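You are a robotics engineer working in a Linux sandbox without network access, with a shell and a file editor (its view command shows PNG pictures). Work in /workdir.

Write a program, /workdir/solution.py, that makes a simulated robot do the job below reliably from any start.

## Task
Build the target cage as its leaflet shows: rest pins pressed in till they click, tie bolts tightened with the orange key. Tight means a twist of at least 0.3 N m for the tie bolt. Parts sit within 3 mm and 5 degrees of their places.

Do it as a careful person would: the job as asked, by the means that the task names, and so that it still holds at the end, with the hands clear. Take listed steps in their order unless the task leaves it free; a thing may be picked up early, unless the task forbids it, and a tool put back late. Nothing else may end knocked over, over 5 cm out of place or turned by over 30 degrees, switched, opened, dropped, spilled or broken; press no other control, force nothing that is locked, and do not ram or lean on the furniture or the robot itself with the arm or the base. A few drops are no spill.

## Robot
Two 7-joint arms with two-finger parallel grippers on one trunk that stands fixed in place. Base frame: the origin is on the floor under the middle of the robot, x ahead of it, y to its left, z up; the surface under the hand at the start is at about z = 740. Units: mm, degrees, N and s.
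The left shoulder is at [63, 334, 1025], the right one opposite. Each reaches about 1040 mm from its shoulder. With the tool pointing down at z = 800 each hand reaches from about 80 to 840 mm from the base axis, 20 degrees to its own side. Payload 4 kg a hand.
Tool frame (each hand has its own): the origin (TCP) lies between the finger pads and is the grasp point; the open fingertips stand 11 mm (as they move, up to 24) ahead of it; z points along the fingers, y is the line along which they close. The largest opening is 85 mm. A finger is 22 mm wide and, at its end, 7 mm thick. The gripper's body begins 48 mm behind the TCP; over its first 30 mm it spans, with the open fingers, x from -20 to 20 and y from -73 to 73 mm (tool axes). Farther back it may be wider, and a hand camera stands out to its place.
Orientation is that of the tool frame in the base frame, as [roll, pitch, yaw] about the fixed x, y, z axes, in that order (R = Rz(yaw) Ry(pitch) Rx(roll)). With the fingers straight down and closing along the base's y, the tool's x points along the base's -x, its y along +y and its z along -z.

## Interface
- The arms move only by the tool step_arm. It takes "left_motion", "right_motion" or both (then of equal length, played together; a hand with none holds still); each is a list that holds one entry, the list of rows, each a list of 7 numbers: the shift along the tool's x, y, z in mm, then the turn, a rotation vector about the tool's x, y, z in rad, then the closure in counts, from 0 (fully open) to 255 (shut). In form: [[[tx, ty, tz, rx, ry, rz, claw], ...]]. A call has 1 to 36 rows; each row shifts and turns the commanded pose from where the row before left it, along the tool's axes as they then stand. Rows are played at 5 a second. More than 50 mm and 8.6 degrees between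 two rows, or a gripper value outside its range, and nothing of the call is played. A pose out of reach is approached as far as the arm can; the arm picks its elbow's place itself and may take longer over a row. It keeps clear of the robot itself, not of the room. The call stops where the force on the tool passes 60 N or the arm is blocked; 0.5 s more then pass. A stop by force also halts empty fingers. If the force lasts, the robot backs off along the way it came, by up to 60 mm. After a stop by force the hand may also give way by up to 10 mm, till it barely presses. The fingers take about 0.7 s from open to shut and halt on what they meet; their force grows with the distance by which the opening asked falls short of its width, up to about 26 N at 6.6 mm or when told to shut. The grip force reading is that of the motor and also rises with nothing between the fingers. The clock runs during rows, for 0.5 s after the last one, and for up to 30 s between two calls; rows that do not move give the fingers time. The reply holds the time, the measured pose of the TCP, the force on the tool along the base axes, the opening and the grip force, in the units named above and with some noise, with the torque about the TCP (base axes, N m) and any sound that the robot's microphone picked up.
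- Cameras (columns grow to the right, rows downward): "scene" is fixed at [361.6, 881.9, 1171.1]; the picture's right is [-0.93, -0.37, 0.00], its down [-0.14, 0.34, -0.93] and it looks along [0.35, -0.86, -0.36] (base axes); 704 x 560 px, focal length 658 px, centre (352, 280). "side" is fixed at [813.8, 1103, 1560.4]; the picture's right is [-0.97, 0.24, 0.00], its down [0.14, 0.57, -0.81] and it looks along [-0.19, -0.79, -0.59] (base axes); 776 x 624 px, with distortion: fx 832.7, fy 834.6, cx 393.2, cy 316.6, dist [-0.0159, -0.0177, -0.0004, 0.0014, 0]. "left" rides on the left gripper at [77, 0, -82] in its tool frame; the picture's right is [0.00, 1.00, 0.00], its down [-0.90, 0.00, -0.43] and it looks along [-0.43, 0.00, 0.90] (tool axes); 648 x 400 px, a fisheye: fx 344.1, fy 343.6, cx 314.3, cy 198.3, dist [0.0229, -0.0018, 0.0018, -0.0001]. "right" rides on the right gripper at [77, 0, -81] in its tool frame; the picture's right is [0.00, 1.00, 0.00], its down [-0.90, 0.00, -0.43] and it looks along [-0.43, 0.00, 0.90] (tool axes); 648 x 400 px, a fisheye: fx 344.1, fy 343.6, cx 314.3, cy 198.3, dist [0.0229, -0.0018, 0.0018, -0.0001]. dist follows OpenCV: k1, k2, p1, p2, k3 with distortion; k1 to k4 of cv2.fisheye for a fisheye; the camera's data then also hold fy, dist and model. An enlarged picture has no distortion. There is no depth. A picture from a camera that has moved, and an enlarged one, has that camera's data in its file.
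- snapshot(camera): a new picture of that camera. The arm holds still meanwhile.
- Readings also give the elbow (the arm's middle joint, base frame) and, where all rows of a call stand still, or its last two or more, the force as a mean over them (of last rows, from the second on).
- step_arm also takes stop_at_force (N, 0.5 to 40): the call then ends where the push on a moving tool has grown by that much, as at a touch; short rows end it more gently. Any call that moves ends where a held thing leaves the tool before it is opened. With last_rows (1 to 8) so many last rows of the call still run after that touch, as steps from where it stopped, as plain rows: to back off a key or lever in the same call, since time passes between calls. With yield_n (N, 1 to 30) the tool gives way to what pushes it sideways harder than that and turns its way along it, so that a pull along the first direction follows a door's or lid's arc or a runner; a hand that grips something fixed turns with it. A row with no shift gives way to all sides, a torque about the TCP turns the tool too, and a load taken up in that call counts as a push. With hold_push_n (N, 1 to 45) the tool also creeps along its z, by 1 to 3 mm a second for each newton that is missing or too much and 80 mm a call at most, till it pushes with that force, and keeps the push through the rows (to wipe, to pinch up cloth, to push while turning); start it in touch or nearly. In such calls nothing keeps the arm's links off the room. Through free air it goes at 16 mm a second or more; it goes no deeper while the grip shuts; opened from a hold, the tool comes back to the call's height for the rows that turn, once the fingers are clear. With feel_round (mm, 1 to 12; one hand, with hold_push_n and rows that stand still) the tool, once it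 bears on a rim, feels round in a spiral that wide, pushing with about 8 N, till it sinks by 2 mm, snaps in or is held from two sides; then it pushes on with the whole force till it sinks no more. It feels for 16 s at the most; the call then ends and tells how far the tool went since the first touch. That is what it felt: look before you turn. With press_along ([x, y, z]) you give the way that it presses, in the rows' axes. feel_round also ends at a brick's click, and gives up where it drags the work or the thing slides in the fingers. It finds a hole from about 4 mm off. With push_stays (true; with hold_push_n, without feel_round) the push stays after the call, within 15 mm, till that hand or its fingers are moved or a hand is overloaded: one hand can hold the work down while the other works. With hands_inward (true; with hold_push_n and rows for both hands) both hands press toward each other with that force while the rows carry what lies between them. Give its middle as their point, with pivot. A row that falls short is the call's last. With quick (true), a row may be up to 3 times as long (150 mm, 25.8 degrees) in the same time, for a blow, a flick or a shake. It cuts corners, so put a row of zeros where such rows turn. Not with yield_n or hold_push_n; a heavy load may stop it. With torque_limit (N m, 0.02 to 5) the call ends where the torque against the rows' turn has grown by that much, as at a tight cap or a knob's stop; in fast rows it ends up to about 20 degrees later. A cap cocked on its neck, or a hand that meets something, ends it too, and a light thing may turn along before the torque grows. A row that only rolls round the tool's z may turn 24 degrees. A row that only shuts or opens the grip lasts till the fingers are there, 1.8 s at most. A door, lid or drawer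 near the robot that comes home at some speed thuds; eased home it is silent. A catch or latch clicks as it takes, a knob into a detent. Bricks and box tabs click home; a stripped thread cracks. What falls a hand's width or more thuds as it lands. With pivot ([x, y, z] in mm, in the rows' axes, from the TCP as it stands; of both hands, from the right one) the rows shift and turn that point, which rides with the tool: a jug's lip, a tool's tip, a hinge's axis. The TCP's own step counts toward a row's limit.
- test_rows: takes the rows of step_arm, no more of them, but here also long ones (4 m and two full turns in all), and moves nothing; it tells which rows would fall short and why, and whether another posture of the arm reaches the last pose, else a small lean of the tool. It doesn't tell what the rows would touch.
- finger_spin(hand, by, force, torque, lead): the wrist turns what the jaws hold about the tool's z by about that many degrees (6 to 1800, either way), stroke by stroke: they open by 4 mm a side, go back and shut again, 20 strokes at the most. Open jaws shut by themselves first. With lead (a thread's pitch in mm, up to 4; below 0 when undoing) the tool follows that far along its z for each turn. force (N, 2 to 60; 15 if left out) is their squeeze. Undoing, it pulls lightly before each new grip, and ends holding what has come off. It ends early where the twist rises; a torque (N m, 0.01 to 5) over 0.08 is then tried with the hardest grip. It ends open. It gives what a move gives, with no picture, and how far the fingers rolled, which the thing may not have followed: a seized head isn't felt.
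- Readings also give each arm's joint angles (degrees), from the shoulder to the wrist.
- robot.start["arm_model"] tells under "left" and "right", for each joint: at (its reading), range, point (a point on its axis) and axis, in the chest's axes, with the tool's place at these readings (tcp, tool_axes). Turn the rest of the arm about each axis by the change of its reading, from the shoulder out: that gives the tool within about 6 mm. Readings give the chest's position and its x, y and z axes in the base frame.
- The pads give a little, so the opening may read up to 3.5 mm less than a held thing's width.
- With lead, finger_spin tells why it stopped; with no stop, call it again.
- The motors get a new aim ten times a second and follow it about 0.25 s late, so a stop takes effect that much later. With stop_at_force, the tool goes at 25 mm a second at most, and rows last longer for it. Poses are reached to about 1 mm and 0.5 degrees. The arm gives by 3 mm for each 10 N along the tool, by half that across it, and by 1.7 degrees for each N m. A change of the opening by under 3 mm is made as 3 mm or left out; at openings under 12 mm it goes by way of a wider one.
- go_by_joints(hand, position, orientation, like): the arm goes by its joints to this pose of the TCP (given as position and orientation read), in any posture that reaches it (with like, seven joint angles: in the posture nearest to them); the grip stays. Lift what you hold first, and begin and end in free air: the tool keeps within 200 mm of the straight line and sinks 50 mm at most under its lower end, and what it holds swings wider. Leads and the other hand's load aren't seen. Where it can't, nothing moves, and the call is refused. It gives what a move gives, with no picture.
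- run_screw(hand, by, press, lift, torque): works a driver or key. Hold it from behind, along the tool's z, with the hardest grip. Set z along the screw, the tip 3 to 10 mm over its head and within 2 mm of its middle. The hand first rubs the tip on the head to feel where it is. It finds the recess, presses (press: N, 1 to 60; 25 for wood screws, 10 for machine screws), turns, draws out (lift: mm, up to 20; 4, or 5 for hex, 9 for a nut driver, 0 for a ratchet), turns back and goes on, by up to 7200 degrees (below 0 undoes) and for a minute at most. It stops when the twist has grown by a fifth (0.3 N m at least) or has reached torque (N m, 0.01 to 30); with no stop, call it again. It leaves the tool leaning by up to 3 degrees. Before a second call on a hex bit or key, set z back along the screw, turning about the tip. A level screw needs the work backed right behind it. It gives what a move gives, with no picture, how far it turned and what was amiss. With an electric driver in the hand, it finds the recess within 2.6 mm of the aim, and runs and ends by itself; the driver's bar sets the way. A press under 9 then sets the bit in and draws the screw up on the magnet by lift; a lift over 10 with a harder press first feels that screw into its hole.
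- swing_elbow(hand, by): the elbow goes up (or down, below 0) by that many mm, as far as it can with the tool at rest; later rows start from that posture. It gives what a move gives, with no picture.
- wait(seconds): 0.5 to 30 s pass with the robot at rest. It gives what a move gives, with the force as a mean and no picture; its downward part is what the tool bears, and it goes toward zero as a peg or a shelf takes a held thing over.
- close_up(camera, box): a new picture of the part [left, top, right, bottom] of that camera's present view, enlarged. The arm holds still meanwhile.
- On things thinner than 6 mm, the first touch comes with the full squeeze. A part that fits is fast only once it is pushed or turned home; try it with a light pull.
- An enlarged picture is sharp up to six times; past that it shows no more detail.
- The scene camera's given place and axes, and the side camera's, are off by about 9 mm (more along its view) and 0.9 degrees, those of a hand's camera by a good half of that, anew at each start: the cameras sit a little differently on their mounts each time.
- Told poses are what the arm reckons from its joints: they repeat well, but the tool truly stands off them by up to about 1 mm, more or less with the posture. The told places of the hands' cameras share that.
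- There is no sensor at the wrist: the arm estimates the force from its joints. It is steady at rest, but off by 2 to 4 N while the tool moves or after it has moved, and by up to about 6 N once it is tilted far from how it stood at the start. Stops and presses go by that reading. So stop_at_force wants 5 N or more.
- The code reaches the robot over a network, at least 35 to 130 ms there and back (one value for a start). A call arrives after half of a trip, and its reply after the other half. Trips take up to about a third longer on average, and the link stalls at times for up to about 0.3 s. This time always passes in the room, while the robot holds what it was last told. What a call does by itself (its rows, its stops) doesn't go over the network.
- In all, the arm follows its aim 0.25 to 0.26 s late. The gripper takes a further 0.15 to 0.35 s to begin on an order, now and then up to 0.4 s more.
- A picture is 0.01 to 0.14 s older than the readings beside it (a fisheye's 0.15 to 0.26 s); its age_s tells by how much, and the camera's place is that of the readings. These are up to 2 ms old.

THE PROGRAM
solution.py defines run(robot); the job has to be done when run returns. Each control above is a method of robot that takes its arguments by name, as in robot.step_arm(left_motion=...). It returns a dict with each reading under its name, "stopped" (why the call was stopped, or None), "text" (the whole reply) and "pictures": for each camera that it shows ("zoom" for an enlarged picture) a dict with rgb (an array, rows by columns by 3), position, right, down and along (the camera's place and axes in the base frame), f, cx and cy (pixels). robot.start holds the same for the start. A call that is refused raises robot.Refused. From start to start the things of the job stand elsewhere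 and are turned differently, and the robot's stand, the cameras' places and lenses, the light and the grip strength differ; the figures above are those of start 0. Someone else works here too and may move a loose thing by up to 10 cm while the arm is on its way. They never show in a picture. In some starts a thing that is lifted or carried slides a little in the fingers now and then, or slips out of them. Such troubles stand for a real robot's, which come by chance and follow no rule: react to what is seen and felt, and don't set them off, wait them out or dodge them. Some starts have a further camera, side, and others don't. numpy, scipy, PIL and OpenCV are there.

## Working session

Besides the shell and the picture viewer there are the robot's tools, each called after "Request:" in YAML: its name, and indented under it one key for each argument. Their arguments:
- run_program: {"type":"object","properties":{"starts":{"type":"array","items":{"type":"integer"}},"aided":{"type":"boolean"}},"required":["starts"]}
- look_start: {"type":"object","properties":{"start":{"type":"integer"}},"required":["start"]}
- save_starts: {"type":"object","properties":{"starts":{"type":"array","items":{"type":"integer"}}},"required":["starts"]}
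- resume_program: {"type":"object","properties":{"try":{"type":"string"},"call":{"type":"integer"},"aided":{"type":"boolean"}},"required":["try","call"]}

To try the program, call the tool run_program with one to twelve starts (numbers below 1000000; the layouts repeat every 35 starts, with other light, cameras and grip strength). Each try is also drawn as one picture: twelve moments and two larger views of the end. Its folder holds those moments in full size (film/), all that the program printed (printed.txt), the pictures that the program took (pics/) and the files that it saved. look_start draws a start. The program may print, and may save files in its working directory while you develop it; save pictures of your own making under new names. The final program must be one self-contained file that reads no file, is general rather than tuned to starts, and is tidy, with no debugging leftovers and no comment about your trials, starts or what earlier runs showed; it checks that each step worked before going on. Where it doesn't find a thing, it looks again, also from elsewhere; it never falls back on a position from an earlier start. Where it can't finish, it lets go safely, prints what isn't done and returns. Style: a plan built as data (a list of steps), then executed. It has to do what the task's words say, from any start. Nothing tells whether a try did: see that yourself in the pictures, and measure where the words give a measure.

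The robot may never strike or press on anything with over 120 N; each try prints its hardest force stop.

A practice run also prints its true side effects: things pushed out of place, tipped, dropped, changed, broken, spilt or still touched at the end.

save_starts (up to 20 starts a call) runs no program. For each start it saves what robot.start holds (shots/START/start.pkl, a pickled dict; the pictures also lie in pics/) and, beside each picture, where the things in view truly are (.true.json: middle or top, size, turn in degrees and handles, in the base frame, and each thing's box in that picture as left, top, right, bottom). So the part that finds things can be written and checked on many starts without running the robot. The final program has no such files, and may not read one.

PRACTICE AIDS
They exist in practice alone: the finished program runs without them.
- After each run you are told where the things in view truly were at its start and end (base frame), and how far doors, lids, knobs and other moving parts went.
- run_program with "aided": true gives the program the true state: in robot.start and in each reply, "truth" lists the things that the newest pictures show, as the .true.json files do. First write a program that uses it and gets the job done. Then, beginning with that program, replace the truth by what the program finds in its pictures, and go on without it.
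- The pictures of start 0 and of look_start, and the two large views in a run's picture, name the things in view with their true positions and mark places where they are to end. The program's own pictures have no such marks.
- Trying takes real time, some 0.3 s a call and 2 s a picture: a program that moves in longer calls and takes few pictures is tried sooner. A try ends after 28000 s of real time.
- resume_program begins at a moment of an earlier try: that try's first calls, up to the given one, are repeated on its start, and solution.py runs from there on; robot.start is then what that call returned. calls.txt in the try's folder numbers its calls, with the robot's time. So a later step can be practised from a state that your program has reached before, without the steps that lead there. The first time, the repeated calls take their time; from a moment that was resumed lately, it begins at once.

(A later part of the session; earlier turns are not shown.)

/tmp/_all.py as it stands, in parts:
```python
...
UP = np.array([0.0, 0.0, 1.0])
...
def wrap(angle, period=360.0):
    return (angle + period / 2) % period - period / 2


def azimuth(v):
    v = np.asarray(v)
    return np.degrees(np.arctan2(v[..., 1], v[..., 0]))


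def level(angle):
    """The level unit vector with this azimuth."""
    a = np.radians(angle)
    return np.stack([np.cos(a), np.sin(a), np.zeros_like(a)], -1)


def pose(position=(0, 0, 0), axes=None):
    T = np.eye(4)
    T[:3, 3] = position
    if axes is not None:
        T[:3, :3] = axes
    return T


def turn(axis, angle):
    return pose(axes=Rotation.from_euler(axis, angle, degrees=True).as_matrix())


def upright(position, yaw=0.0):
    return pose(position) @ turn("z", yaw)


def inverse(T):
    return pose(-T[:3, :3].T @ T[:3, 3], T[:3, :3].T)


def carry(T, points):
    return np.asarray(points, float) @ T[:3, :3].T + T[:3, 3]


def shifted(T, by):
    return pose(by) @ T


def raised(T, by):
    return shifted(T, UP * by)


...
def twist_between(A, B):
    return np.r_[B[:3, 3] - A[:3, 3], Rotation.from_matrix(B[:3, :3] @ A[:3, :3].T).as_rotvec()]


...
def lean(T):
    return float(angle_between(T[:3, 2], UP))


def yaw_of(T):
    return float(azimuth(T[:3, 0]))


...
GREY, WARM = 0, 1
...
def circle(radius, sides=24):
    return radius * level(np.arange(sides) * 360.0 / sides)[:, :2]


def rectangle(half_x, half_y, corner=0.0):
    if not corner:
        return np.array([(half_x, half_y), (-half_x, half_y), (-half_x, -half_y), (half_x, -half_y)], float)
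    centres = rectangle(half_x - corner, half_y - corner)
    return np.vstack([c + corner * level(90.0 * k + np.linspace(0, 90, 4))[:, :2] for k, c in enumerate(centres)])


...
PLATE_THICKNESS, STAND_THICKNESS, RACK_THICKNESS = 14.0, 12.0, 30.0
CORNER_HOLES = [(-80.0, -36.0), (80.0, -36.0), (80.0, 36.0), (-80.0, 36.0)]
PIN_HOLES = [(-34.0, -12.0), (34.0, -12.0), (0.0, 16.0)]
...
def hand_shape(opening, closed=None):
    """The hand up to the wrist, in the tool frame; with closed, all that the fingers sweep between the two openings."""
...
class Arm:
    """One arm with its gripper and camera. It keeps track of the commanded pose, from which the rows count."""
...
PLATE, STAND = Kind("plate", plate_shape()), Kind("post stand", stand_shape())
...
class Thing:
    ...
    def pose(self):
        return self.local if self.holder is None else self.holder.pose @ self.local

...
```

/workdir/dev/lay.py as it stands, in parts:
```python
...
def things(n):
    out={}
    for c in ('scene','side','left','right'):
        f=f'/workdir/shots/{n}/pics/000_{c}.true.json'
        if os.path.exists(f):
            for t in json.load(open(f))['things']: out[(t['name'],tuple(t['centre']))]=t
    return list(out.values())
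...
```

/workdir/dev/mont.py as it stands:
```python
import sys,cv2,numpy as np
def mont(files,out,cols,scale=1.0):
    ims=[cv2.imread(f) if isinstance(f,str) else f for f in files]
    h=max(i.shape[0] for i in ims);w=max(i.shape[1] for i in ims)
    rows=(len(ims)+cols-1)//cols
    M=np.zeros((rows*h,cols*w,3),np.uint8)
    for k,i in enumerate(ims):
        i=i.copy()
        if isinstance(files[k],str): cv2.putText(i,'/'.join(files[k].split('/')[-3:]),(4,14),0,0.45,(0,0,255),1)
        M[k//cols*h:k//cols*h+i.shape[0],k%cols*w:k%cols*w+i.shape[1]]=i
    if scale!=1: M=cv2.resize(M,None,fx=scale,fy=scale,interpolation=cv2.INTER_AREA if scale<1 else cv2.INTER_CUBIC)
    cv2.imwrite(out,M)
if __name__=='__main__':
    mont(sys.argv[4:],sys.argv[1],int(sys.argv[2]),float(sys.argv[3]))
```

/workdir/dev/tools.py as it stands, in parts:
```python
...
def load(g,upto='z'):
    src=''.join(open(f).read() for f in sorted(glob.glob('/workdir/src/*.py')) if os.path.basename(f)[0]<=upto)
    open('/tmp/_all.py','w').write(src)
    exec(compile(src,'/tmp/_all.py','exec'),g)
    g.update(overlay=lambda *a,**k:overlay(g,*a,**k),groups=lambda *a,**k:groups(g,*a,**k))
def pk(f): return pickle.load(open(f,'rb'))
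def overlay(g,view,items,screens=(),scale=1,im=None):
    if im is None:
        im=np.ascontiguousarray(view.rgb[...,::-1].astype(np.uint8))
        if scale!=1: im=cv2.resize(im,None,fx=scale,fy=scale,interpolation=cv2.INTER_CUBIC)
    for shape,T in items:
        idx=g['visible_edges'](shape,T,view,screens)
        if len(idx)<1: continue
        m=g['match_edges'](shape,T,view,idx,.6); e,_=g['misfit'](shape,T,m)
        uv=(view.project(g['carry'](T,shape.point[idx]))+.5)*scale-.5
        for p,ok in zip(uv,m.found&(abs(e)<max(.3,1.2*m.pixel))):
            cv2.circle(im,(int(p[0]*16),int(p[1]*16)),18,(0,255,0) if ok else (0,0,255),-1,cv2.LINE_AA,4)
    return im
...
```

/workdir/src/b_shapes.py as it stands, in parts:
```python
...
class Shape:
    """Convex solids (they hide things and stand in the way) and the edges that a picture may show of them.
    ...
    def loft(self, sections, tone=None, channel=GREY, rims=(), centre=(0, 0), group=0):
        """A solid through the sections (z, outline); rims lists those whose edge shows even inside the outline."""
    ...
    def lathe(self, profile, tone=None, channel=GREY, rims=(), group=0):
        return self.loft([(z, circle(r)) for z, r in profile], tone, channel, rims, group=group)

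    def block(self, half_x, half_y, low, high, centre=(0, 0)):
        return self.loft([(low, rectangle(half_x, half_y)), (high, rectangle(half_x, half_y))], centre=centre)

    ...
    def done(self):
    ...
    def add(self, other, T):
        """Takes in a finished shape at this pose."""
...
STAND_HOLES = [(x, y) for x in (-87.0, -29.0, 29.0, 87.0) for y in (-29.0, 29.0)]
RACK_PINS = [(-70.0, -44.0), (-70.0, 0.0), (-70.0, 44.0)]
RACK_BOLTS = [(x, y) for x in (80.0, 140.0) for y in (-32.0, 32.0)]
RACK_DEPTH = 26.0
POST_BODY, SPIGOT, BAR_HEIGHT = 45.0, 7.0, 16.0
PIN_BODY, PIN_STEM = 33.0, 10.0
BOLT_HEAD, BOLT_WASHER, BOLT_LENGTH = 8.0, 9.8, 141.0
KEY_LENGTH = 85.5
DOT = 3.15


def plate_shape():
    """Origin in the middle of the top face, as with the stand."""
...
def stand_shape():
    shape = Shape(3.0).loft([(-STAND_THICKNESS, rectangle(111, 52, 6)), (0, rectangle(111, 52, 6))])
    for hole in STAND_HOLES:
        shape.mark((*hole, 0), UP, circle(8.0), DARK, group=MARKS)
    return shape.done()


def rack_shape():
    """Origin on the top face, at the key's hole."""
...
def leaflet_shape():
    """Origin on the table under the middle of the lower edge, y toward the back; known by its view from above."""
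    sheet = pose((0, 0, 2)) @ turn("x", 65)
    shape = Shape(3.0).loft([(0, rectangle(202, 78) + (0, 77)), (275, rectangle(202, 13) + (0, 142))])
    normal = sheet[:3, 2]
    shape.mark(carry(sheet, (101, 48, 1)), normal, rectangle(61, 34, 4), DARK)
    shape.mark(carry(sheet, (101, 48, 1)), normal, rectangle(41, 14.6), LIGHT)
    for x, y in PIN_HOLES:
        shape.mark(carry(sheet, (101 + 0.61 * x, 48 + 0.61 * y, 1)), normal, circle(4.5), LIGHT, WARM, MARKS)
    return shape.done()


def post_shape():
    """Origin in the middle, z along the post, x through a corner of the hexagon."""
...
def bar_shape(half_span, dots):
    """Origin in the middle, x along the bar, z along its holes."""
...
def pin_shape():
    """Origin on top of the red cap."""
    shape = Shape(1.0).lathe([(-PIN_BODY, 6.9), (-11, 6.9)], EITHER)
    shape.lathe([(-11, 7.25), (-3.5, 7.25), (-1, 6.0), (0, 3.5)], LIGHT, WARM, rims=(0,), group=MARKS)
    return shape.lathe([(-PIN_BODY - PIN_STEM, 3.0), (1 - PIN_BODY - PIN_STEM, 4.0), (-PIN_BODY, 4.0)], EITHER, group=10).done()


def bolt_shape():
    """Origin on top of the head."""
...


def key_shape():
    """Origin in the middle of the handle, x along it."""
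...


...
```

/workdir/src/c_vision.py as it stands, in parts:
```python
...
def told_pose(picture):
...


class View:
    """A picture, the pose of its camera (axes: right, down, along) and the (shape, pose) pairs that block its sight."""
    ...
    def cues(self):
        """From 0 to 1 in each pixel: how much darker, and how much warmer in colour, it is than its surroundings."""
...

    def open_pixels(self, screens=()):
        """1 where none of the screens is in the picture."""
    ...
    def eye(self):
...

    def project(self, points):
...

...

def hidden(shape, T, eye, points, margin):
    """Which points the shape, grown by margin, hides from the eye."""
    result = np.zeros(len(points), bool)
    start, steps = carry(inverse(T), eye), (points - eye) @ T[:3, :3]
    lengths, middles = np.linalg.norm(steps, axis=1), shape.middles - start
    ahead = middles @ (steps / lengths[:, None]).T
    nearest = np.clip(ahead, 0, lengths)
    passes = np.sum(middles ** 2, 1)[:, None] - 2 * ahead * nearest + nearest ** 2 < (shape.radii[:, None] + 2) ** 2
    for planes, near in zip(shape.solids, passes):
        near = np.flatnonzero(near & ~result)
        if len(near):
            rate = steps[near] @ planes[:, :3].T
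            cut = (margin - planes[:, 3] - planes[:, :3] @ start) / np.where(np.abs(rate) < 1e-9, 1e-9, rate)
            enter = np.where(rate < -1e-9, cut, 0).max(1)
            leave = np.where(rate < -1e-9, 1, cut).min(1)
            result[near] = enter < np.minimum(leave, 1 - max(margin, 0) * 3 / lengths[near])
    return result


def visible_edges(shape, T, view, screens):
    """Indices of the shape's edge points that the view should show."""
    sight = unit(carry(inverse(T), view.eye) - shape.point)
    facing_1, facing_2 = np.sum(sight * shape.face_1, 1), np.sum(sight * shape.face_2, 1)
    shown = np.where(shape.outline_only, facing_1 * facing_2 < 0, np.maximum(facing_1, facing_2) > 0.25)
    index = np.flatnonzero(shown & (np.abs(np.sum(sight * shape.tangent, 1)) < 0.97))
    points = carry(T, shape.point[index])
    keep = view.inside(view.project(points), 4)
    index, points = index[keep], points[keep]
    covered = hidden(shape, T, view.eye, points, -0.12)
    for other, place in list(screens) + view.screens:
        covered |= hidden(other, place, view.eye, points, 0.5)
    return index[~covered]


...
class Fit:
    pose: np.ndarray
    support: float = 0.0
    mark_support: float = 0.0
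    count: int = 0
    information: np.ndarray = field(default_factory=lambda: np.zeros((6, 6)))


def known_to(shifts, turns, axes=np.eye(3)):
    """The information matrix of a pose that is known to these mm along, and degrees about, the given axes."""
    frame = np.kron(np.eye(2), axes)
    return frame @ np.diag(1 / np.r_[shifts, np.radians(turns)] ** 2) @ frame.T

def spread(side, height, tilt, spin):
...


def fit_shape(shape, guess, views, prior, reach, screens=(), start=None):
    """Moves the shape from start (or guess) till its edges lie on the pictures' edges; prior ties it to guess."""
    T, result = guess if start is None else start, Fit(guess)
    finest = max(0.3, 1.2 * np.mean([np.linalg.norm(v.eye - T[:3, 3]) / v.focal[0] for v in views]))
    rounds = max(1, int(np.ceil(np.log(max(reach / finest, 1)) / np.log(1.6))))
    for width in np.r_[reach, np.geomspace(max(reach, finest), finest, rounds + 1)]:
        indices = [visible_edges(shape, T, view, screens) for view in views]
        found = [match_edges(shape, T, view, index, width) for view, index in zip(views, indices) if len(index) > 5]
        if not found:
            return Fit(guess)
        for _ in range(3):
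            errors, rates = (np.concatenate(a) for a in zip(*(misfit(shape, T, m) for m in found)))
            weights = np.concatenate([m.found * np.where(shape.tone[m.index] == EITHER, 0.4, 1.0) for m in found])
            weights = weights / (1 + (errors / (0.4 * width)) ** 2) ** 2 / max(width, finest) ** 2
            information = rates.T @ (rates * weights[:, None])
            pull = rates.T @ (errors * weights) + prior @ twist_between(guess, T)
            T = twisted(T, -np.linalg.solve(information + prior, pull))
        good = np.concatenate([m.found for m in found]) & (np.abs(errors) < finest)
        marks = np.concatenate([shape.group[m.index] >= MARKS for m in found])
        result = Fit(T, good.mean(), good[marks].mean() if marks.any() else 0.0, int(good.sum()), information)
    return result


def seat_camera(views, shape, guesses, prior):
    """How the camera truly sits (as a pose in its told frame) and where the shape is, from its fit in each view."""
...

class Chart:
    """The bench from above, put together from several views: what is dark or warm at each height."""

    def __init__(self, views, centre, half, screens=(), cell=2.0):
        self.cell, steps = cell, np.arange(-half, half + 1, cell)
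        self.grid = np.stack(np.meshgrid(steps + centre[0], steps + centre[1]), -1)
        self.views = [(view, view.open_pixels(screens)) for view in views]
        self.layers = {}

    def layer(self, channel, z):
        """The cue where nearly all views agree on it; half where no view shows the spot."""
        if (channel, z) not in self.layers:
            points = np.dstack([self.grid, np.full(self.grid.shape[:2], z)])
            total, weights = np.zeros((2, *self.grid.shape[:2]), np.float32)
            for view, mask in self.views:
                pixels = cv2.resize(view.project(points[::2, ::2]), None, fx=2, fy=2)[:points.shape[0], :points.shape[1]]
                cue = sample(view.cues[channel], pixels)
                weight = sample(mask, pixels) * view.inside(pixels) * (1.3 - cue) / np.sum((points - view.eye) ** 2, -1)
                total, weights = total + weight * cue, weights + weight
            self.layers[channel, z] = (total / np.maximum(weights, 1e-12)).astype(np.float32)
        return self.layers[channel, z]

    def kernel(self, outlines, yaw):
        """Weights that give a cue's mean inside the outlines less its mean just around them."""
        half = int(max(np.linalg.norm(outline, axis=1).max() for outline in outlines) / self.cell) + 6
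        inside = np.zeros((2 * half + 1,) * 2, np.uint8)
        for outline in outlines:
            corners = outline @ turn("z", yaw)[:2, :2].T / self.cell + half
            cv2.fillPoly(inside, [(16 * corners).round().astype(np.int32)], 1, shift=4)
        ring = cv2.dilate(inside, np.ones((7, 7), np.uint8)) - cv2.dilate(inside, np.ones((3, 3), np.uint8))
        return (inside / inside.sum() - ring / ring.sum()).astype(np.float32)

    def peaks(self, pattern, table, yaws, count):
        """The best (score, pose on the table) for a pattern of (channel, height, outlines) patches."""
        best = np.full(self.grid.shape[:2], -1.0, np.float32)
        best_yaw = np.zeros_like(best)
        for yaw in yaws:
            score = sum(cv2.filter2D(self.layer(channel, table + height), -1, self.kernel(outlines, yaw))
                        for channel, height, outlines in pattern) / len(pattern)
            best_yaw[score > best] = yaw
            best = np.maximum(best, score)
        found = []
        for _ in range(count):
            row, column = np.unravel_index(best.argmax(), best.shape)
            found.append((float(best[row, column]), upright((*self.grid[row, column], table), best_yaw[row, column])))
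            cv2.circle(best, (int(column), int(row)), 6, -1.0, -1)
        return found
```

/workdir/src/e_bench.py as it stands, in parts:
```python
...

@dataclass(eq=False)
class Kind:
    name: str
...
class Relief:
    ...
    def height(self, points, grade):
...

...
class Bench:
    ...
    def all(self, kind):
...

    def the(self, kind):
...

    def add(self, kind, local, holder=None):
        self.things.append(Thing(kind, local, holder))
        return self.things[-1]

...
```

```bash
cd /workdir && python - <<'E'
s=open('src/c_vision.py').read()
s=s.replace('''        if len(near):
            rate = steps[near] @ planes[:, :3].T
            cut = (margin - planes[:, 3] - planes[:, :3] @ start) / np.where(np.abs(rate) < 1e-9, 1e-9, rate)
''','''        depth = margin - planes[:, 3] - planes[:, :3] @ start
        if len(near) and depth.min() < 0:
            rate = steps[near] @ planes[:, :3].T
            cut = depth / np.where(np.abs(rate) < 1e-9, 1e-9, rate)
''').replace('''"""Which points the shape, grown by margin, hides from the eye."""''','''"""Which points the shape, grown by margin, hides from the eye; a solid that houses the eye hides nothing."""''')
open('src/c_vision.py','w').write(s)
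E
cd dev && cat > t4.py <<'E'
from tools import *
import lay
load(globals(),'f')
import json,types,time
from PIL import Image
def pic(f):
    d=json.load(open(f[:-4]+'.json')); d['rgb']=np.array(Image.open(f).convert('RGB')); return d
PLATE_PATTERN=[(GREY,14,[circle(7)+h for h in CORNER_HOLES]),(GREY,14,[circle(3.5)+h for h in PIN_HOLES]),(WARM,14,[rectangle(50,2)+(0,-49)])]
for d in sorted(glob.glob('../runs/014_start*')):
    n=int(d.split('start')[1]); s=pk(f'../shots/{n}/start.pkl'); arm=Arm(types.SimpleNamespace(start=s),'right')
    P=[t for t in lay.things(n) if 'plate' in t['name']][0]; views=[];guesses=[]; t0=time.time(); sup=[]
    for z in sorted(glob.glob(d+'/pics/*_zoom.png')):
        a=pic(z); tool=told_pose(a)@inverse(arm.told_mount); v=View(a,None,[(hand_shape(85),tool)])
        sc,T=Chart([v],P['centre'][:2],130).peaks(PLATE_PATTERN,740,np.r_[P['yaw']+np.arange(-8,9,2),P['yaw']+180+np.arange(-8,9,2)],1)[0]
        f=fit_shape(PLATE.shape,raised(T,14),[v],spread(5,10,1,3),4); sup.append(round(float(f.support),2))
        if f.support>.6: views.append(v); guesses.append(f.pose)
    corr,Q,dbt=seat_camera(views,PLATE.shape,guesses,spread(30,30,.15,10))
    res=[fit_shape(PLATE.shape,Q,[v],spread(5,5,.1,1),1).pose[:3,3]-Q[:3,3] for v in views]
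    print(n,sup,'corr',corr[:3,3].round(1),np.degrees(twist_between(np.eye(4),corr)[3:]).round(2),'err',(Q[:3,3]-[*P['centre'][:2],754]).round(1),round(wrap(yaw_of(Q)-P['yaw'],180),1),round(lean(Q),2),'doubt',round(dbt,2),'res',np.abs(res).max(0).round(2),round(time.time()-t0,1))
E
python t4.py
```

```text
0 [1.0, 1.0, 1.0, 1.0, 1.0] corr [ 0.6 -2.1  2.6] [ 0.1   0.08 -0.67] err [-1.4 -1.5  0.8] 0.2 0.27 doubt 0.89 res [0.15 0.19 0.16] 1.1
10 [1.0, 0.99, 1.0, 1.0, 0.99] corr [-2.7 -0.5 -0.1] [-0.13 -0.36 -0.2 ] err [ 0.2 -0.1 -2.5] 0.6 0.35 doubt 0.93 res [0.06 0.14 0.25] 1.1
12 [1.0, 1.0, 1.0, 1.0, 1.0] corr [-2.9  3.6  4.3] [-0.41 -0.37  0.66] err [-0.2 -0.7 -0.3] -0.2 0.27 doubt 0.7 res [0.17 0.31 0.11] 1.1
13 [1.0, 1.0, 1.0, 1.0, 1.0] corr [6.8 3.2 0.3] [0.26 0.36 0.74] err [0.6 2.4 0.2] -0.7 0.38 doubt 0.87 res [0.14 0.16 0.24] 1.1
17 [1.0, 0.96, 0.99, 0.99, 1.0] corr [6.6 3.6 1.7] [ 0.25  0.13 -0.36] err [-0.4  1.6  0.3] 0.7 0.26 doubt 0.94 res [0.22 0.12 0.62] 1.0
2 [1.0, 0.99, 1.0, 1.0, 1.0] corr [ 6.6 -2.4 -0.6] [ 0.13 -0.13  0.18] err [-0.2 -0.1  0.8] 0.0 0.19 doubt 0.88 res [0.12 0.11 0.23] 1.0
24 [1.0, 1.0, 1.0, 1.0, 1.0] corr [ 8.3 -1.1 -4.2] [ 0.43  0.03 -0.44] err [-0.1 -1.  -0.8] -0.1 0.39 doubt 0.93 res [0.23 0.12 0.38] 1.0
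26 [1.0, 1.0, 1.0, 1.0, 1.0] corr [5.9 9.6 4.2] [0.36 0.16 0.07] err [-1.7 -0.1  0.1] 0.2 0.3 doubt 0.89 res [0.1  0.35 0.33] 1.0
28 [1.0, 1.0, 1.0, 1.0, 1.0] corr [-0.8  1.7 -5.1] [ 0.24 -0.02 -0.24] err [ 1.  -0.1 -0.2] 0.4 0.29 doubt 0.91 res [0.06 0.09 0.34] 1.0
33 [1.0, 1.0, 1.0, 1.0, 1.0] corr [-2.4  4.2 -5.6] [ 0.13 -0.04 -0.63] err [ 0.6 -2.1 -0.5] -0.3 0.1 doubt 0.94 res [0.11 0.17 0.34] 1.0
34 [1.0, 0.97, 0.99, 0.95, 1.0] corr [ 1.3  1.7 -4. ] [-0.21  0.    0.38] err [-0.4  0.9 -0.8] -0.5 0.14 doubt 0.8 res [0.22 0.3  0.25] 1.1
5 [1.0, 1.0, 1.0, 1.0, 1.0] corr [ 0.6 -1.2 11. ] [ 0.13  0.21 -0.04] err [-0.9 -1.3  0.6] -0.4 0.14 doubt 0.92 res [0.05 0.1  0.49] 1.0
```

```bash
cd /workdir && python - <<'E'
s=open('src/c_vision.py').read()
i=s.index('class Chart:')
s=s[:i]+'''class Chart:
    """The bench from above, put together from several views: what is dark or warm at each height."""

    def __init__(self, views, centre, half, screens=(), cell=2.5):
        self.cell, steps = cell, np.arange(-half, half + 1, cell)
        self.grid = np.stack(np.meshgrid(steps + centre[0], steps + centre[1]), -1)
        self.views = [(view, view.open_pixels(screens)) for view in views]
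        self.layers = {}

    def layer(self, channel, z):
        """The cue where nearly all the views that show a spot agree on it."""
        if (channel, z) not in self.layers:
            size = self.grid.shape[:2]
            points = np.dstack([self.grid, np.full(size, z)])[::4, ::4]
            spots = np.moveaxis(np.indices(size)[::-1], 0, -1).astype(np.float32) / 4
            total, weights = np.zeros((2, *size), np.float32)
            for view, mask in self.views:
                coarse = np.dstack([view.project(points), 1e5 / np.sum((points - view.eye) ** 2, -1)]).astype(np.float32)
                fine = cv2.remap(coarse, spots, None, cv2.INTER_LINEAR, borderMode=cv2.BORDER_REPLICATE)
                cue, seen = (cv2.remap(image, fine[..., 0], fine[..., 1], cv2.INTER_LINEAR) for image in (view.cues[channel], mask))
                weight = seen * (1.3 - cue) * fine[..., 2]
                total, weights = total + weight * cue, weights + weight
            self.layers[channel, z] = total / np.maximum(weights, 1e-9)
        return self.layers[channel, z]

    def pattern(self, signs):
        """For level cuts through the (channel, shape, pose) signs: weights for a cue's mean inside less that just outside."""
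        half = int(max(np.linalg.norm(carry(T, sign.hull)[:, :2], axis=1).max() for _, sign, T in signs) / self.cell) + 5
        spots = np.moveaxis(np.mgrid[-half:half + 1, -half:half + 1][::-1], 0, -1) * self.cell
        cuts = {}
        for channel, sign, T in signs:
            heights = carry(T, sign.hull)[:, 2]
            for z in np.linspace(heights.min(), heights.max(), 2 * int(np.clip(np.ptp(heights) / 14, 1, 3)) + 1)[1::2]:
                points = carry(inverse(T), np.dstack([spots, np.full(spots.shape[:2], z)]))
                inside = np.any([(points @ planes[:, :3].T + planes[:, 3]).max(-1) < 0 for planes in sign.solids], 0)
                cuts[channel, 2 * round(z / 2)] = inside | cuts.get((channel, 2 * round(z / 2)), False)
        for (channel, z), inside in cuts.items():
            near, far = (cv2.dilate(inside.astype(np.uint8), np.ones((k, k), np.uint8)) for k in (3, 7))
            if inside.any():
                yield channel, z, (inside / inside.sum() - (far - near) / (far - near).sum()).astype(np.float32)

    def peaks(self, signs, yaws, count):
        """The best (score, shift and turn on the bench) for signs that are given as they stand over the origin."""
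        pattern = list(self.pattern(signs))
        best = np.full(self.grid.shape[:2], -1.0, np.float32)
        best_yaw = np.zeros_like(best)
        for yaw in yaws:
            score = 0
            for channel, z, weights in pattern:
                turning = cv2.getRotationMatrix2D((len(weights) // 2,) * 2, -float(yaw), 1)
                score += cv2.filter2D(self.layer(channel, z), -1, cv2.warpAffine(weights, turning, weights.shape)) / len(pattern)
            best_yaw[score > best] = yaw
            best = np.maximum(best, score)
        found = []
        for _ in range(count):
            row, column = np.unravel_index(best.argmax(), best.shape)
            found.append((float(best[row, column]), upright((*self.grid[row, column], 0), best_yaw[row, column])))
            cv2.circle(best, (int(column), int(row)), 6, -1.0, -1)
        return found
'''
open('src/c_vision.py','w').write(s)

s=open('src/e_bench.py').read()
i=s.index('@dataclass(eq=False)\nclass Thing:')
s='''

# ---------------------------------------------------------------- kinds of things

@dataclass(eq=False)
class Grip:
    """Where the pads go, the line along which they close, and the width there; in the thing's frame."""
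    point: tuple
    across: np.ndarray
    width: float
    cost: float = 0.0
    lying_only: bool = False


@dataclass(eq=False)
class Kind:
    name: str
    shape: Shape
    signs: list = ()            # (channel, shape): what stands out in a picture
    count: int = 1
    attitudes: list = (np.eye(4),)      # how it usually rests
    odd_attitudes: list = ()    # how it may come to rest after a fall
    doubles: list = (np.eye(4),)        # poses in its own frame that have the same signs
    likenesses: list = (np.eye(4),)     # poses in its own frame that leave it as it is
    grips: list = ()
    holes: list = ()            # (kind, pose) of what it can hold

    def resting(self, attitude, z):
        """The pose with this attitude in which it bears on height z, its signs over the origin."""
        middle = carry(attitude, np.vstack([sign.hull for _, sign in self.signs])).mean(0)
        return shifted(attitude, (-middle[0], -middle[1], z - carry(attitude, self.shape.hull)[:, 2].min()))


def discs(centres, radius):
    shape = Shape()
    for centre in centres:
        shape.loft([(centre[2] - 1.5, circle(radius, 12)), (centre[2] + 1.5, circle(radius, 12))], centre=centre[:2])
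    return shape.done()


def hole_signs(holes, radius):
    return [(GREY, discs([(x, y, 0) for x, y in holes], radius))]


def turns(axis, angles, about=(0, 0, 0)):
    return [pose(about) @ turn(axis, angle) @ inverse(pose(about)) for angle in angles]


def round_grips(z, width, cost=0.0, lying_only=False):
    return [Grip((0, 0, z), level(angle), width, cost, lying_only) for angle in np.arange(0.0, 180, 15)]


def bar_kind(name, half_span, dots, offsets):
    shape = bar_shape(half_span, dots)
    return Kind(name, shape, [(GREY, shape)], 2,
                odd_attitudes=[*turns("x", [90]), *turns("y", (10, 25, 45, 65, 90))], doubles=turns("x", (0, 90, 180, 270)),
                likenesses=turns("z", (0, 180)),
                grips=[Grip((x, 0, 0), across, width, abs(x) / 40) for x in offsets
                       for across, width in ((level(90.0), 24.0), (UP, BAR_HEIGHT))])


def post_kind():
    shape = post_shape()
    sides = [Grip((0, 0, z), level(angle), 22.0 if angle % 60 else 25.0, 0.0 if z else 0.3, not angle % 60)
             for z in (10, 0, -10) for angle in np.arange(0.0, 180, 30)]
    return Kind("post", shape, [(GREY, shape)], 8, turns("y", (0, 90, 70)), turns("y", (50, 25)), turns("z", (0, 30, 60, 90)),
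                [spin @ flip for spin in turns("z", (0, 120, 240)) for flip in turns("x", (0, 180))],
                sides + [Grip((0, 0, 0), UP, POST_BODY + 2 * SPIGOT, 1.0, True)])


def pin_kind():
    cap = Shape().lathe([(-11, 7.25), (0, 7.25)]).done()
    return Kind("rest pin", pin_shape(), [(WARM, cap)], 3, turns("y", [90]), turns("y", (60, 120, 0)),
                turns("x", range(0, 360, 30), (0, 0, -5.5)), turns("z", range(0, 360, 15)), round_grips(-10, 14.5))


def bolt_kind():
    shape = bolt_shape()
    return Kind("tie bolt", shape, [(GREY, shape)], 4, turns("y", [90]), turns("y", (80, 70, 55, 40, 20)),
                turns("x", (0, 180), (0, 0, -BOLT_LENGTH / 2)), turns("z", range(0, 360, 15)),
                round_grips(-BOLT_HEAD / 2, 13.0) + round_grips(-35, 7.7, 1.0, True))


def key_kind():
    handle = Shape().block(29, 7.8, -10, 10).done()
    return Kind("key", key_shape(), [(WARM, handle)], 1, turns("x", [90]), [*turns("x", (60, 120)), *turns("y", (45, 90))],
                turns("x", range(0, 360, 30)), turns("z", (0, 180)), [Grip((0, 0, 2), level(90.0), 15.7)])


def leaflet_kind():
    shape = leaflet_shape()
    dots = [carry(SHEET, (101 + 0.61 * x, 48 + 0.61 * y, 1)) for x, y in PIN_HOLES]
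    drawing = Shape().add(Shape().block(61, 34, -8, 8).done(), SHEET @ pose((101, 48, 0))).done()
    return Kind("leaflet", shape, [(WARM, discs(dots, 5.0)), (GREY, drawing)])


POST, PIN, BOLT, KEY, LEAFLET = post_kind(), pin_kind(), bolt_kind(), key_kind(), leaflet_kind()
LONG_BAR = bar_kind("long bar", 80, (-48, -16, 16, 48), (0, -20, 20, -40, 40))
SHORT_BAR = bar_kind("short bar", 36, (-14, 14), (0, -15, 15, -30, 30))
PLATE = Kind("plate", plate_shape(), hole_signs(CORNER_HOLES, 7.5) + hole_signs(PIN_HOLES, 4.5) +
             [(WARM, Shape().block(50, 3, -1.5, 1.5, (0, -49)).done())])
STAND = Kind("post stand", stand_shape(), hole_signs(STAND_HOLES, 8.0),
             holes=[(POST, pose((*hole, POST_BODY / 2))) for hole in STAND_HOLES])
RACK = Kind("rack", rack_shape(), hole_signs([(0, 0), *RACK_PINS, *RACK_BOLTS], 4.5),
            holes=[(KEY, upright((0, 0, KEY_LENGTH - RACK_DEPTH), 90)), *((PIN, pose((*h, PIN_BODY))) for h in RACK_PINS),
                   *((BOLT, pose((*h, BOLT_LENGTH - RACK_DEPTH))) for h in RACK_BOLTS)])
UNSEEN = Kind("room for what is not yet seen", Shape().block(500, 700, 0, 165).block(250, 700, 0, 300, (370, 0)).done())


# ---------------------------------------------------------------- what is known of the bench

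'''+s[i:]
open('src/e_bench.py','w').write(s)
s=open('src/b_shapes.py').read()
s=s.replace('''    sheet = pose((0, 0, 2)) @ turn("x", 65)
''','').replace('normal = sheet[:3, 2]','normal = SHEET[:3, 2]').replace('carry(sheet,','carry(SHEET,').replace('DOT = 3.15\n','DOT = 3.15\nSHEET = pose((0, 0, 2)) @ turn("x", 65)\n')
open('src/b_shapes.py','w').write(s)
E
grep -n "bar_shape(" -r dev/src_old dev/*.py | head
```

```text
dev/src_old/b_shapes.py:112:def bar_shape(half_span, dots):
dev/base_old.py:227:def bar_shape(half_span, dots):
```

```bash
cd /workdir && grep -rn "bar_shape\|Kind(" dev/*.py dev/src_old/*.py | cut -c1-220; grep -n "bar" dev/t*.py dev/e[1-3].py dev/meas*.py dev/lib1.py | cut -c1-200 | head -20; grep -rhn "bar_shape *(" runs/*/solution.py | sort | uniq -c | cut -c1-200
```

```text
dev/base_old.py:227:def bar_shape(half_span, dots):
dev/src_old/b_shapes.py:112:def bar_shape(half_span, dots):
dev/meas2.py:15:def bar(t,n):
dev/meas2.py:21:for nm,t,n,T in(('sbar?',dict(L=49,W=12,H=8,cr=3,d1=16,dh=8.2,dw=12.2,dr=3,hx=36,hr=7.5),2,upright((481,39.5,747),-91)),('lbar?',dict(L=93,W=12,H=8,cr=3,d1=16,d2=48,dh=8.2,dw=12.2,dr=3
dev/meas2.py:22:    vs=V(nm,Cs['l']); b=lambda t:bar(t,n); sig={k:.5 for k in t}; sig['H']=.1
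      9 227:def bar_shape(half_span, dots):
     12 284:def bar_shape(half_span, dots):
```

```bash
cd /workdir && sed -i 's/(-14, 14), (0, -15/(-16, 16), (0, -15/' src/e_bench.py && python - <<'E'
s=open('src/c_vision.py').read()
s=s.replace('''def hidden(shape, T, eye, points, margin):
    """Which points the shape, grown by margin, hides from the eye; a solid that houses the eye hides nothing."""
    result = np.zeros(len(points), bool)
    start, steps = carry(inverse(T), eye), (points - eye) @ T[:3, :3]
    lengths, middles = np.linalg.norm(steps, axis=1), shape.middles - start
    ahead = middles @ (steps / lengths[:, None]).T
    nearest = np.clip(ahead, 0, lengths)
    passes = np.sum(middles ** 2, 1)[:, None] - 2 * ahead * nearest + nearest ** 2 < (shape.radii[:, None] + 2) ** 2
    for planes, near in zip(shape.solids, passes):
''','''def passes_near(shape, T, eye, points, margin):
    """For each solid and each point: whether the line of sight comes within margin of the ball around the solid."""
    lengths, middles = np.linalg.norm(points - eye, axis=1), carry(T, shape.middles) - eye
    ahead = middles @ ((points - eye) / lengths[:, None]).T
    nearest = np.clip(ahead, 0, lengths)
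    return np.sum(middles ** 2, 1)[:, None] - 2 * ahead * nearest + nearest ** 2 < (shape.radii[:, None] + margin) ** 2


def hidden(shape, T, eye, points, margin):
    """Which points the shape, grown by margin, hides from the eye; a solid that houses the eye hides nothing."""
    result = np.zeros(len(points), bool)
    start, steps = carry(inverse(T), eye), (points - eye) @ T[:3, :3]
    lengths = np.linalg.norm(steps, axis=1)
    for planes, near in zip(shape.solids, passes_near(shape, T, eye, points, 3)):
''')
s=s.replace('''    for other, place in list(screens) + view.screens:
        covered |= hidden''','''    for other, place in screens:
        covered |= hidden''')
s=s.replace('''    for width in np.r_[reach, np.geomspace(max(reach, finest), finest, rounds + 1)]:
        indices = [visible_edges(shape, T, view, screens) for view in views]
''','''    outline = carry(T, shape.point[::max(1, len(shape.point) // 80)])
    blocking = [[body for body in [*screens, *view.screens] if passes_near(*body, view.eye, outline, 15).any()] for view in views]
    for width in np.r_[reach, np.geomspace(max(reach, finest), finest, rounds + 1)]:
        indices = [visible_edges(shape, T, view, bodies) for view, bodies in zip(views, blocking)]
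''')
s=s.replace('''    information: np.ndarray = field(default_factory=lambda: np.zeros((6, 6)))
''','''    information: np.ndarray = field(default_factory=lambda: np.zeros((6, 6)))

    @property
    def merit(self):
        """From 0 to 1: how well the pictures bear the pose out."""
        return (2 * self.support + self.mark_support) / 3 * min(1.0, self.count / 40)
''')
s=s.replace("good[marks].mean() if marks.any() else 0.0","good[marks].mean() if marks.sum() > 8 else good.mean()")
open('src/c_vision.py','w').write(s)
E
cat > src/g_search.py <<'E'


# ---------------------------------------------------------------- finding things in pictures

SURE = 0.72


def middle_of(kind, T):
    return carry(T, kind.shape.hull.mean(0))


def best_views(views, kind, T, screens):
    """The views that show the thing, the clearest first."""
    points = carry(T, kind.shape.point[::max(1, len(kind.shape.point) // 30)]) + UP
    clearness = []
    for view in views:
        shown = view.inside(view.project(points), 5)
        for body in [*screens, *view.screens] if shown.any() else ():
            shown &= ~hidden(*body, view.eye, points, 0)
        clearness.append((shown.mean() > 0.3) * shown.mean() ** 2 * view.focal[0] / np.linalg.norm(points[0] - view.eye))
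    return [views[k] for k in np.argsort(clearness)[::-1] if clearness[k]]


def recognise(kind, guesses, views, screens, prior, reach, shape=None):
    """The best fit from any of the guesses: tried on one view, finished on several."""
    views = best_views(views, kind, guesses[0], screens)[:3]
    if not views:
        return Fit(guesses[0])
    fits = [fit_shape(shape or kind.shape, guess, views[:1], prior, reach, screens) for guess in guesses]
    k = int(np.argmax([fit.merit for fit in fits]))
    if fits[k].merit < 0.5:
        return fits[k]
    return fit_shape(shape or kind.shape, guesses[k], views, prior, min(reach, 3.0), screens, fits[k].pose)


def assembly(kind, contents):
    """One shape for a thing and the (kind, pose) pairs that sit in it."""
    shape = Shape().add(kind.shape, np.eye(4))
    for other, local in contents:
        shape.add(other.shape, local)
    return shape.done()


def find_fixture(bench, kind, views, centre, half, yaws, contents=(), slack=1.0):
    """Where a thing that lies flat on the table is; None if the views don't show it. slack widens all doubts."""
    base = pose((0, 0, bench.table - kind.shape.hull[:, 2].min()))
    signs = [(channel, sign, base @ local) for k, local in [(kind, np.eye(4)), *contents] for channel, sign in k.signs]
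    screens = bench.screens(without=bench.family(bench.the(kind)))
    chart = Chart(views, centre, half, [body for body in screens if body[0] is not LEAFLET.shape], 3.0)
    prior = spread(8, 2 * slack, 0.3 * slack, 5)
    for _, T in chart.peaks(signs, yaws, 3):
        guesses = [T @ base @ turn("z", angle) for angle in (0, -3, 3)]
        fit = recognise(kind, guesses, views, screens, prior, 6.0, assembly(kind, contents))
        if fit.merit > 0.6:
            return upright((*fit.pose[:2, 3], base[2, 3]), yaw_of(fit.pose))
    return None


def overlaps(kind, T, things):
    """Whether the core of a part at T lies inside one of the things."""
    core = carry(T, 0.6 * kind.shape.corners[0] + 0.4 * kind.shape.middles[0])
    core = np.vstack([core, core.mean(0)])
    return any(np.mean((carry(inverse(thing.pose), core) @ planes[:, :3].T + planes[:, 3]).max(1) < 0) > 0.2
               for thing in things if thing.kind is not UNSEEN for planes in thing.kind.shape.solids)


def find_parts(bench, kind, views, centre, half, thorough):
    """Adds parts of this kind that the views show and the bench lacks; thorough also tries odd places and attitudes."""
    chart = Chart(views, centre, half, [thing.body for thing in bench.things if thing.kind.grips])
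    levels = (0, PLATE_THICKNESS, RACK_THICKNESS) if thorough else (0,)
    trials = [(attitude, z) for attitude in kind.attitudes for z in levels]
    trials += [(attitude, 0) for attitude in kind.odd_attitudes if thorough]
    leaflet, candidates = bench.the(LEAFLET), []
    for attitude, z in trials:
        rest = kind.resting(attitude, bench.table + z)
        radius = max(np.linalg.norm(carry(rest, sign.hull)[:, :2], axis=1).max() for _, sign in kind.signs)
        yaws = np.arange(0, 360 if lean(attitude) % 90 or kind is BOLT else 180, 400 / radius)
        signs = [(channel, sign, rest) for channel, sign in kind.signs]
        candidates += [(score, T @ rest) for score, T in chart.peaks(signs, yaws, 4 + 2 * bench.missing(kind))]
    failures = 0
    for score, T in sorted(candidates, key=lambda candidate: -candidate[0]):
        if not bench.missing(kind) or score < 0.15 or failures > (20 if thorough else 10):
            break
        if overlaps(kind, T, [thing for thing in bench.things if thing.kind.grips or thing is leaflet]):
            continue
        fit = recognise(kind, [T @ double for double in kind.doubles], views, bench.screens(), spread(6, 6, 12, 15), 5.0)
        if DEBUG: DEBUG(kind, score, T, fit)
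        sunk = bench.table - carry(fit.pose, kind.shape.hull)[:, 2].min()
        if fit.merit > SURE and sunk < 4 and not overlaps(kind, fit.pose, bench.things):
            bench.add(kind, fit.pose)
        else:
            failures += 1


def find_in_holes(bench, holder, kinds, views):
    """Adds the parts of these kinds that stand in the holder's holes."""
    for kind, local in holder.kind.holes:
        T = holder.pose @ local
        if kind in kinds and bench.missing(kind) and not overlaps(kind, T, bench.things):
            guesses = [T @ turn("z", angle) for angle in (range(0, 180, 30) if kind in (POST, KEY) else [0])]
            fit = recognise(kind, guesses, views, bench.screens(), spread(2, 1, 2, 15), 3.0)
            if DEBUG: DEBUG(kind, 0, T, fit)
            if fit.merit > SURE - 0.1:
                bench.add(kind, inverse(holder.pose) @ fit.pose, holder)
DEBUG = None
E
python - <<'E'
s=open('/workdir/src/e_bench.py').read()
s=s.replace('''    def add(self, kind, local, holder=None):''','''    def missing(self, kind):
        return kind.count - len(self.all(kind))

    def family(self, holder):
        return [thing for thing in self.things if holder is not None and holder in (thing, thing.holder)]

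    def add(self, kind, local, holder=None):''')
open('/workdir/src/e_bench.py','w').write(s)
s=open('/workdir/dev/tools.py').read()
s=s.replace("idx=g['visible_edges'](shape,T,view,screens)\n","idx=g['visible_edges'](shape,T,view,[*screens,*view.screens])\n")
open('/workdir/dev/tools.py','w').write(s)
E
cd dev && cat > t5.py <<'E'
from tools import *
import lay
load(globals(),'g')
import json,types,time
from PIL import Image
def pic(f):
    d=json.load(open(f[:-4]+'.json')); d['rgb']=np.array(Image.open(f).convert('RGB')); return d
def views_of(n):
    d=f'../runs/014_start{n}'; s=pk(f'../shots/{n}/start.pkl'); arm=Arm(types.SimpleNamespace(start=s),'right')
    P=[t for t in lay.things(n) if 'plate' in t['name']][0]; views=[];guesses=[]; b=Bench(); b.table=740.
    for z in sorted(glob.glob(d+'/pics/*_zoom.png')):
        a=pic(z); tool=told_pose(a)@inverse(arm.told_mount); v=View(a,None,[(hand_shape(85),tool)])
        T=find_fixture(b,PLATE,[v],P['centre'][:2],130,np.r_[P['yaw']+np.arange(-8,9,4),P['yaw']+180+np.arange(-8,9,4)],slack=5)
        views.append(v); guesses.append(fit_shape(PLATE.shape,T,[v],spread(5,10,1,3),6).pose)
    corr,Q,dbt=seat_camera(views,PLATE.shape,guesses,spread(30,30,.15,10))
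    wide=[]
    for z in sorted(glob.glob(d+'/pics/*_right.png'))[1:]:
        a=pic(z); tool=told_pose(a)@inverse(arm.told_mount); wide.append(View(a,told_pose(a)@corr,[(hand_shape(85),tool)]))
    b.table=Q[2,3]-14; b.add(PLATE,upright(Q[:3,3],yaw_of(Q)))
    return b,views,wide
ims=[]
for n in map(int,sys.argv[2:]):
    b,zoom,wide=views_of(n); c=b.the(PLATE).pose[:2,3]; out=azimuth(c); views=wide+zoom; log=[]
    if sys.argv[1]=='v': DEBUG=lambda k,s,T,f:print('   ',k.name,round(s,2),T[:3,3].round(),round(lean(T)),'->',f.pose[:3,3].round(),round(lean(f.pose)),round(f.support,2),round(f.mark_support,2),f.count)
    for kind,yaws in ((RACK,out+np.arange(-40,41,4)),(LEAFLET,out-90+np.arange(-40,41,6)),(STAND,out+np.arange(-40,41,3))):
        t=time.time(); T=find_fixture(b,kind,wide,c,400,yaws,kind.holes if kind is RACK else ())
        if T is not None: th=b.add(kind,T); find_in_holes(b,th,(KEY,PIN,BOLT,POST),views); log.append(f'{kind.name} {(T[:2,3]-c).round()} {yaw_of(T):.0f} {time.time()-t:.1f}s')
        else: log.append('NO '+kind.name)
    for kind in (LONG_BAR,SHORT_BAR,POST):
        t=time.time(); find_parts(b,kind,views,c,420,False); log.append(f'{time.time()-t:.1f}s')
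    print(n,*log,'missing',{k.name:b.missing(k) for k in (KEY,PIN,BOLT,LONG_BAR,SHORT_BAR,POST) if b.missing(k)})
    tr=[t for t in lay.things(n) if 'post' in t['name'] or 'bar' in t['name']]
    print('   err',[round(min(np.linalg.norm(th.pose[:3,3]-t['centre']) for t in tr),1).item() for th in b.things if th.kind in(POST,LONG_BAR,SHORT_BAR)])
    for v in wide[:2]: ims.append(overlay(v,[t.body for t in b.things],scale=1.3))
mont(ims[:4],'../v/a.png',2)
E
python t5.py v 2 24
```

```text
    key 0 [ 604. -233.  830.] 0 -> [ 604. -234.  830.] 3 0.92 0.92 365
    rest pin 0 [ 530. -270.  804.] 0 -> [ 531. -270.  804.] 0 1.0 1.0 257
    rest pin 0 [ 534. -227.  804.] 0 -> [ 535. -227.  804.] 0 0.95 0.96 317
    rest pin 0 [ 538. -183.  804.] 0 -> [ 538. -183.  804.] 0 0.95 0.89 359
    post 0 [551. 147. 775.] 0 -> [551. 146. 775.] 0 0.07 0.11 13
    post 0 [551. 205. 775.] 0 -> [550. 204. 775.] 1 0.17 0.33 34
    post 0 [609. 147. 775.] 0 -> [609. 148. 775.] 0 0.06 0.2 11
    post 0 [609. 205. 775.] 0 -> [609. 205. 775.] 0 0.08 0.11 17
    post 0 [667. 147. 775.] 0 -> [667. 148. 775.] 0 0.06 0.2 10
    post 0 [667. 205. 775.] 0 -> [666. 206. 775.] 0 0.09 0.14 17
    post 0 [725. 147. 775.] 0 -> [726. 147. 775.] 0 0.86 0.85 456
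    post 0 [725. 205. 775.] 0 -> [725. 205. 775.] 0 0.06 0.1 13
    long bar 0.64 [ 612. -175.  749.] 0 -> [ 613. -178.  750.] 171 0.55 0.39 105
    long bar 0.62 [ 670. -180.  749.] 0 -> [ 671. -184.  753.] 92 0.5 0.5 177
    long bar 0.6 [ 645. -177.  749.] 0 -> [ 647. -179.  757.] 69 0.59 0.28 280
    long bar 0.6 [ 627. -177.  749.] 0 -> [ 625. -181.  745.] 171 0.55 0.34 289
    long bar 0.6 [ 685. -182.  749.] 0 -> [ 685. -182.  752.] 171 0.55 0.39 119
    long bar 0.58 [ 595. -175.  749.] 0 -> [ 594. -177.  750.] 8 0.43 0.39 91
    long bar 0.55 [ 702. -182.  749.] 0 -> [ 703. -183.  748.] 81 0.48 0.46 109
    long bar 0.53 [452. 398. 749.] 0 -> [450. 398. 749.] 102 0.46 0.46 31
    short bar 0.7 [880. 258. 749.] 0 -> [879. 258. 753.] 8 0.52 0.85 228
    short bar 0.62 [ 660. -180.  749.] 0 -> [ 661. -183.  750.] 81 0.44 0.44 55
    short bar 0.62 [577.  30. 749.] 0 -> [576.  28. 749.] 4 0.81 1.0 519
    short bar 0.61 [ 645. -177.  749.] 0 -> [ 647. -180.  752.] 103 0.41 0.18 61
    short bar 0.6 [870. 245. 749.] 0 -> [868. 245. 748.] 171 0.49 0.49 91
    short bar 0.59 [ 677. -180.  749.] 0 -> [ 679. -183.  751.] 77 0.52 0.0 66
    short bar 0.57 [ 627. -177.  749.] 0 -> [ 627. -181.  754.] 85 0.56 0.56 124
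    short bar 0.57 [ 692. -182.  749.] 0 -> [ 694. -187.  752.] 89 0.44 0.34 63
    post 0.79 [447.  88. 753.] 90 -> [447.  87. 754.] 83 0.46 0.41 88
    post 0.71 [467. 158. 753.] 90 -> [465. 157. 753.] 83 0.46 0.4 90
    post 0.69 [387. -57. 753.] 90 -> [388. -59. 753.] 86 0.22 0.0 43
    post 0.67 [450. 213. 753.] 90 -> [451. 213. 753.] 87 0.51 0.48 100
    post 0.66 [ 245. -262.  753.] 90 -> [ 242. -261.  756.] 92 0.27 0.0 36
    post 0.65 [755. -75. 770.] 0 -> [756. -76. 771.] 0 0.95 0.96 524
    post 0.64 [472. 153. 770.] 0 -> [472. 153. 772.] 1 0.84 0.85 393
    post 0.64 [455.  83. 770.] 0 -> [453.  84. 770.] 1 0.89 0.97 437
    post 0.64 [452. 208. 770.] 0 -> [451. 208. 771.] 3 0.89 0.94 262
    post 0.63 [865. 240. 753.] 90 -> [864. 240. 755.] 93 0.51 0.24 100
    post 0.62 [457. 378. 760.] 70 -> [458. 378. 761.] 66 0.42 0.38 23
    post 0.61 [ 550. -167.  753.] 90 -> [ 552. -169.  754.] 88 0.5 0.28 54
    post 0.6 [ 245. -222.  753.] 90 -> [ 242. -221.  756.] 92 0.24 0.0 37
    post 0.6 [ 662. -177.  753.] 90 -> [ 661. -180.  755.] 87 0.41 0.25 34
    post 0.59 [ 647. -175.  753.] 90 -> [ 647. -178.  755.] 90 0.3 0.0 26
2 rack [ -61. -216.] -5 1.7s NO leaflet post stand [-27. 193.] 0 1.1s 1.2s 1.0s 2.0s missing {'tie bolt': 4, 'long bar': 2, 'short bar': 1, 'post': 3}
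   err [1.6, 1.8, 0.9, 1.9, 1.8, 1.7]
    key 0 [ 574. -158.  829.] 0 -> [ 573. -159.  828.] 2 1.0 1.0 263
    rest pin 0 [ 506. -205.  802.] 0 -> [ 507. -205.  802.] 0 1.0 1.0 130
    rest pin 0 [ 504. -161.  802.] 0 -> [ 504. -161.  802.] 0 0.0 0.0 0
    rest pin 0 [ 501. -118.  802.] 0 -> [ 501. -118.  802.] 0 0.0 0.0 0
    post 0 [602. 247. 774.] 0 -> [602. 247. 774.] 0 0.06 0.21 12
    post 0 [602. 305. 774.] 0 -> [601. 305. 774.] 0 0.07 0.09 13
    post 0 [660. 247. 774.] 0 -> [660. 247. 774.] 0 0.05 0.18 10
    post 0 [660. 305. 774.] 0 -> [661. 304. 774.] 0 0.12 0.19 25
    post 0 [718. 247. 774.] 0 -> [718. 246. 774.] 0 0.06 0.21 12
    post 0 [718. 305. 774.] 0 -> [717. 304. 774.] 0 0.07 0.11 14
    post 0 [776. 247. 774.] 0 -> [776. 246. 774.] 0 0.02 0.06 4
    post 0 [776. 305. 774.] 0 -> [776. 304. 774.] 0 0.04 0.09 8
    long bar 0.54 [691. 384. 747.] 0 -> [691. 382. 745.] 20 0.43 0.36 170
    long bar 0.53 [301.  44. 747.] 0 -> [301.  47. 747.] 178 0.35 0.35 42
    long bar 0.52 [571.  24. 747.] 0 -> [570.  23. 749.] 2 0.96 0.9 961
    long bar 0.52 [673. 384. 747.] 0 -> [673. 383. 746.] 160 0.43 0.56 145
    long bar 0.51 [386.  42. 747.] 0 -> [386.  41. 747.] 177 0.35 0.35 73
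    long bar 0.51 [656. 384. 747.] 0 -> [656. 381. 747.] 162 0.41 0.38 139
    long bar 0.5 [318.  44. 747.] 0 -> [319.  46. 747.] 179 0.37 0.37 52
    long bar 0.5 [708. 384. 747.] 0 -> [706. 387. 749.] 170 0.38 0.58 128
    short bar 0.74 [858. 377. 747.] 0 -> [857. 374. 748.] 173 0.55 0.55 271
    short bar 0.64 [356.  44. 747.] 0 -> [356.  43. 746.] 178 0.36 0.36 50
    short bar 0.61 [866. 392. 747.] 0 -> [864. 389. 746.] 8 0.53 0.46 281
    short bar 0.61 [851. 362. 747.] 0 -> [849. 359. 748.] 174 0.44 0.44 226
    short bar 0.6 [628.   2. 747.] 0 -> [626.   1. 748.] 0 0.93 1.0 606
    short bar 0.59 [503. 207. 747.] 0 -> [504. 205. 749.] 2 0.96 0.89 719
    post 0.71 [851. 362. 752.] 90 -> [851. 365. 755.] 96 0.51 0.36 108
    post 0.7 [756. 179. 752.] 90 -> [756. 180. 756.] 103 0.83 0.86 496
    post 0.69 [341.  47. 752.] 90 -> [342.  45. 750.] 91 0.28 0.0 39
    post 0.67 [858. 377. 752.] 90 -> [856. 373. 757.] 101 0.7 0.41 369
    post 0.66 [416. 474. 752.] 90 -> [416. 474. 752.] 90 0.0 0.0 0
    post 0.66 [338.  47. 759.] 70 -> [339.  46. 758.] 67 0.38 0.0 49
    post 0.64 [816. -26. 769.] 0 -> [817. -29. 769.] 0 0.92 0.95 523
    post 0.64 [623. 184. 769.] 0 -> [622. 186. 771.] 1 0.86 0.86 498
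    post 0.63 [866. 392. 752.] 90 -> [863. 387. 750.] 95 0.52 0.33 277
    post 0.61 [843. 349. 759.] 70 -> [844. 351. 761.] 71 0.54 0.32 104
    post 0.61 [843. 352. 769.] 0 -> [847. 358. 770.] 2 0.9 0.97 448
    post 0.61 [843. 257. 752.] 90 -> [843. 258. 751.] 90 0.93 0.96 552
    post 0.61 [691. 184. 769.] 0 -> [690. 187. 770.] 0 0.88 0.93 476
    post 0.6 [ 636. -341.  759.] 70 -> [ 636. -343.  761.] 69 0.5 0.25 119
    post 0.59 [423. 454. 759.] 70 -> [423. 454. 759.] 70 0.0 0.0 0
    post 0.58 [506. 437. 752.] 90 -> [506. 438. 754.] 89 0.46 0.75 51
    post 0.58 [356.  44. 752.] 90 -> [356.  44. 752.] 90 0.25 0.02 43
24 rack [-137. -212.] 3 1.4s leaflet [143. -24.] -91 0.4s post stand [-22. 222.] 0 1.0s 1.0s 0.9s 2.4s missing {'rest pin': 2, 'tie bolt': 4, 'long bar': 1, 'post': 2}
   err [0.9, 0.9, 0.5, 0.5, 1.3, 1.7, 1.2, 1.1, 1.3]
```

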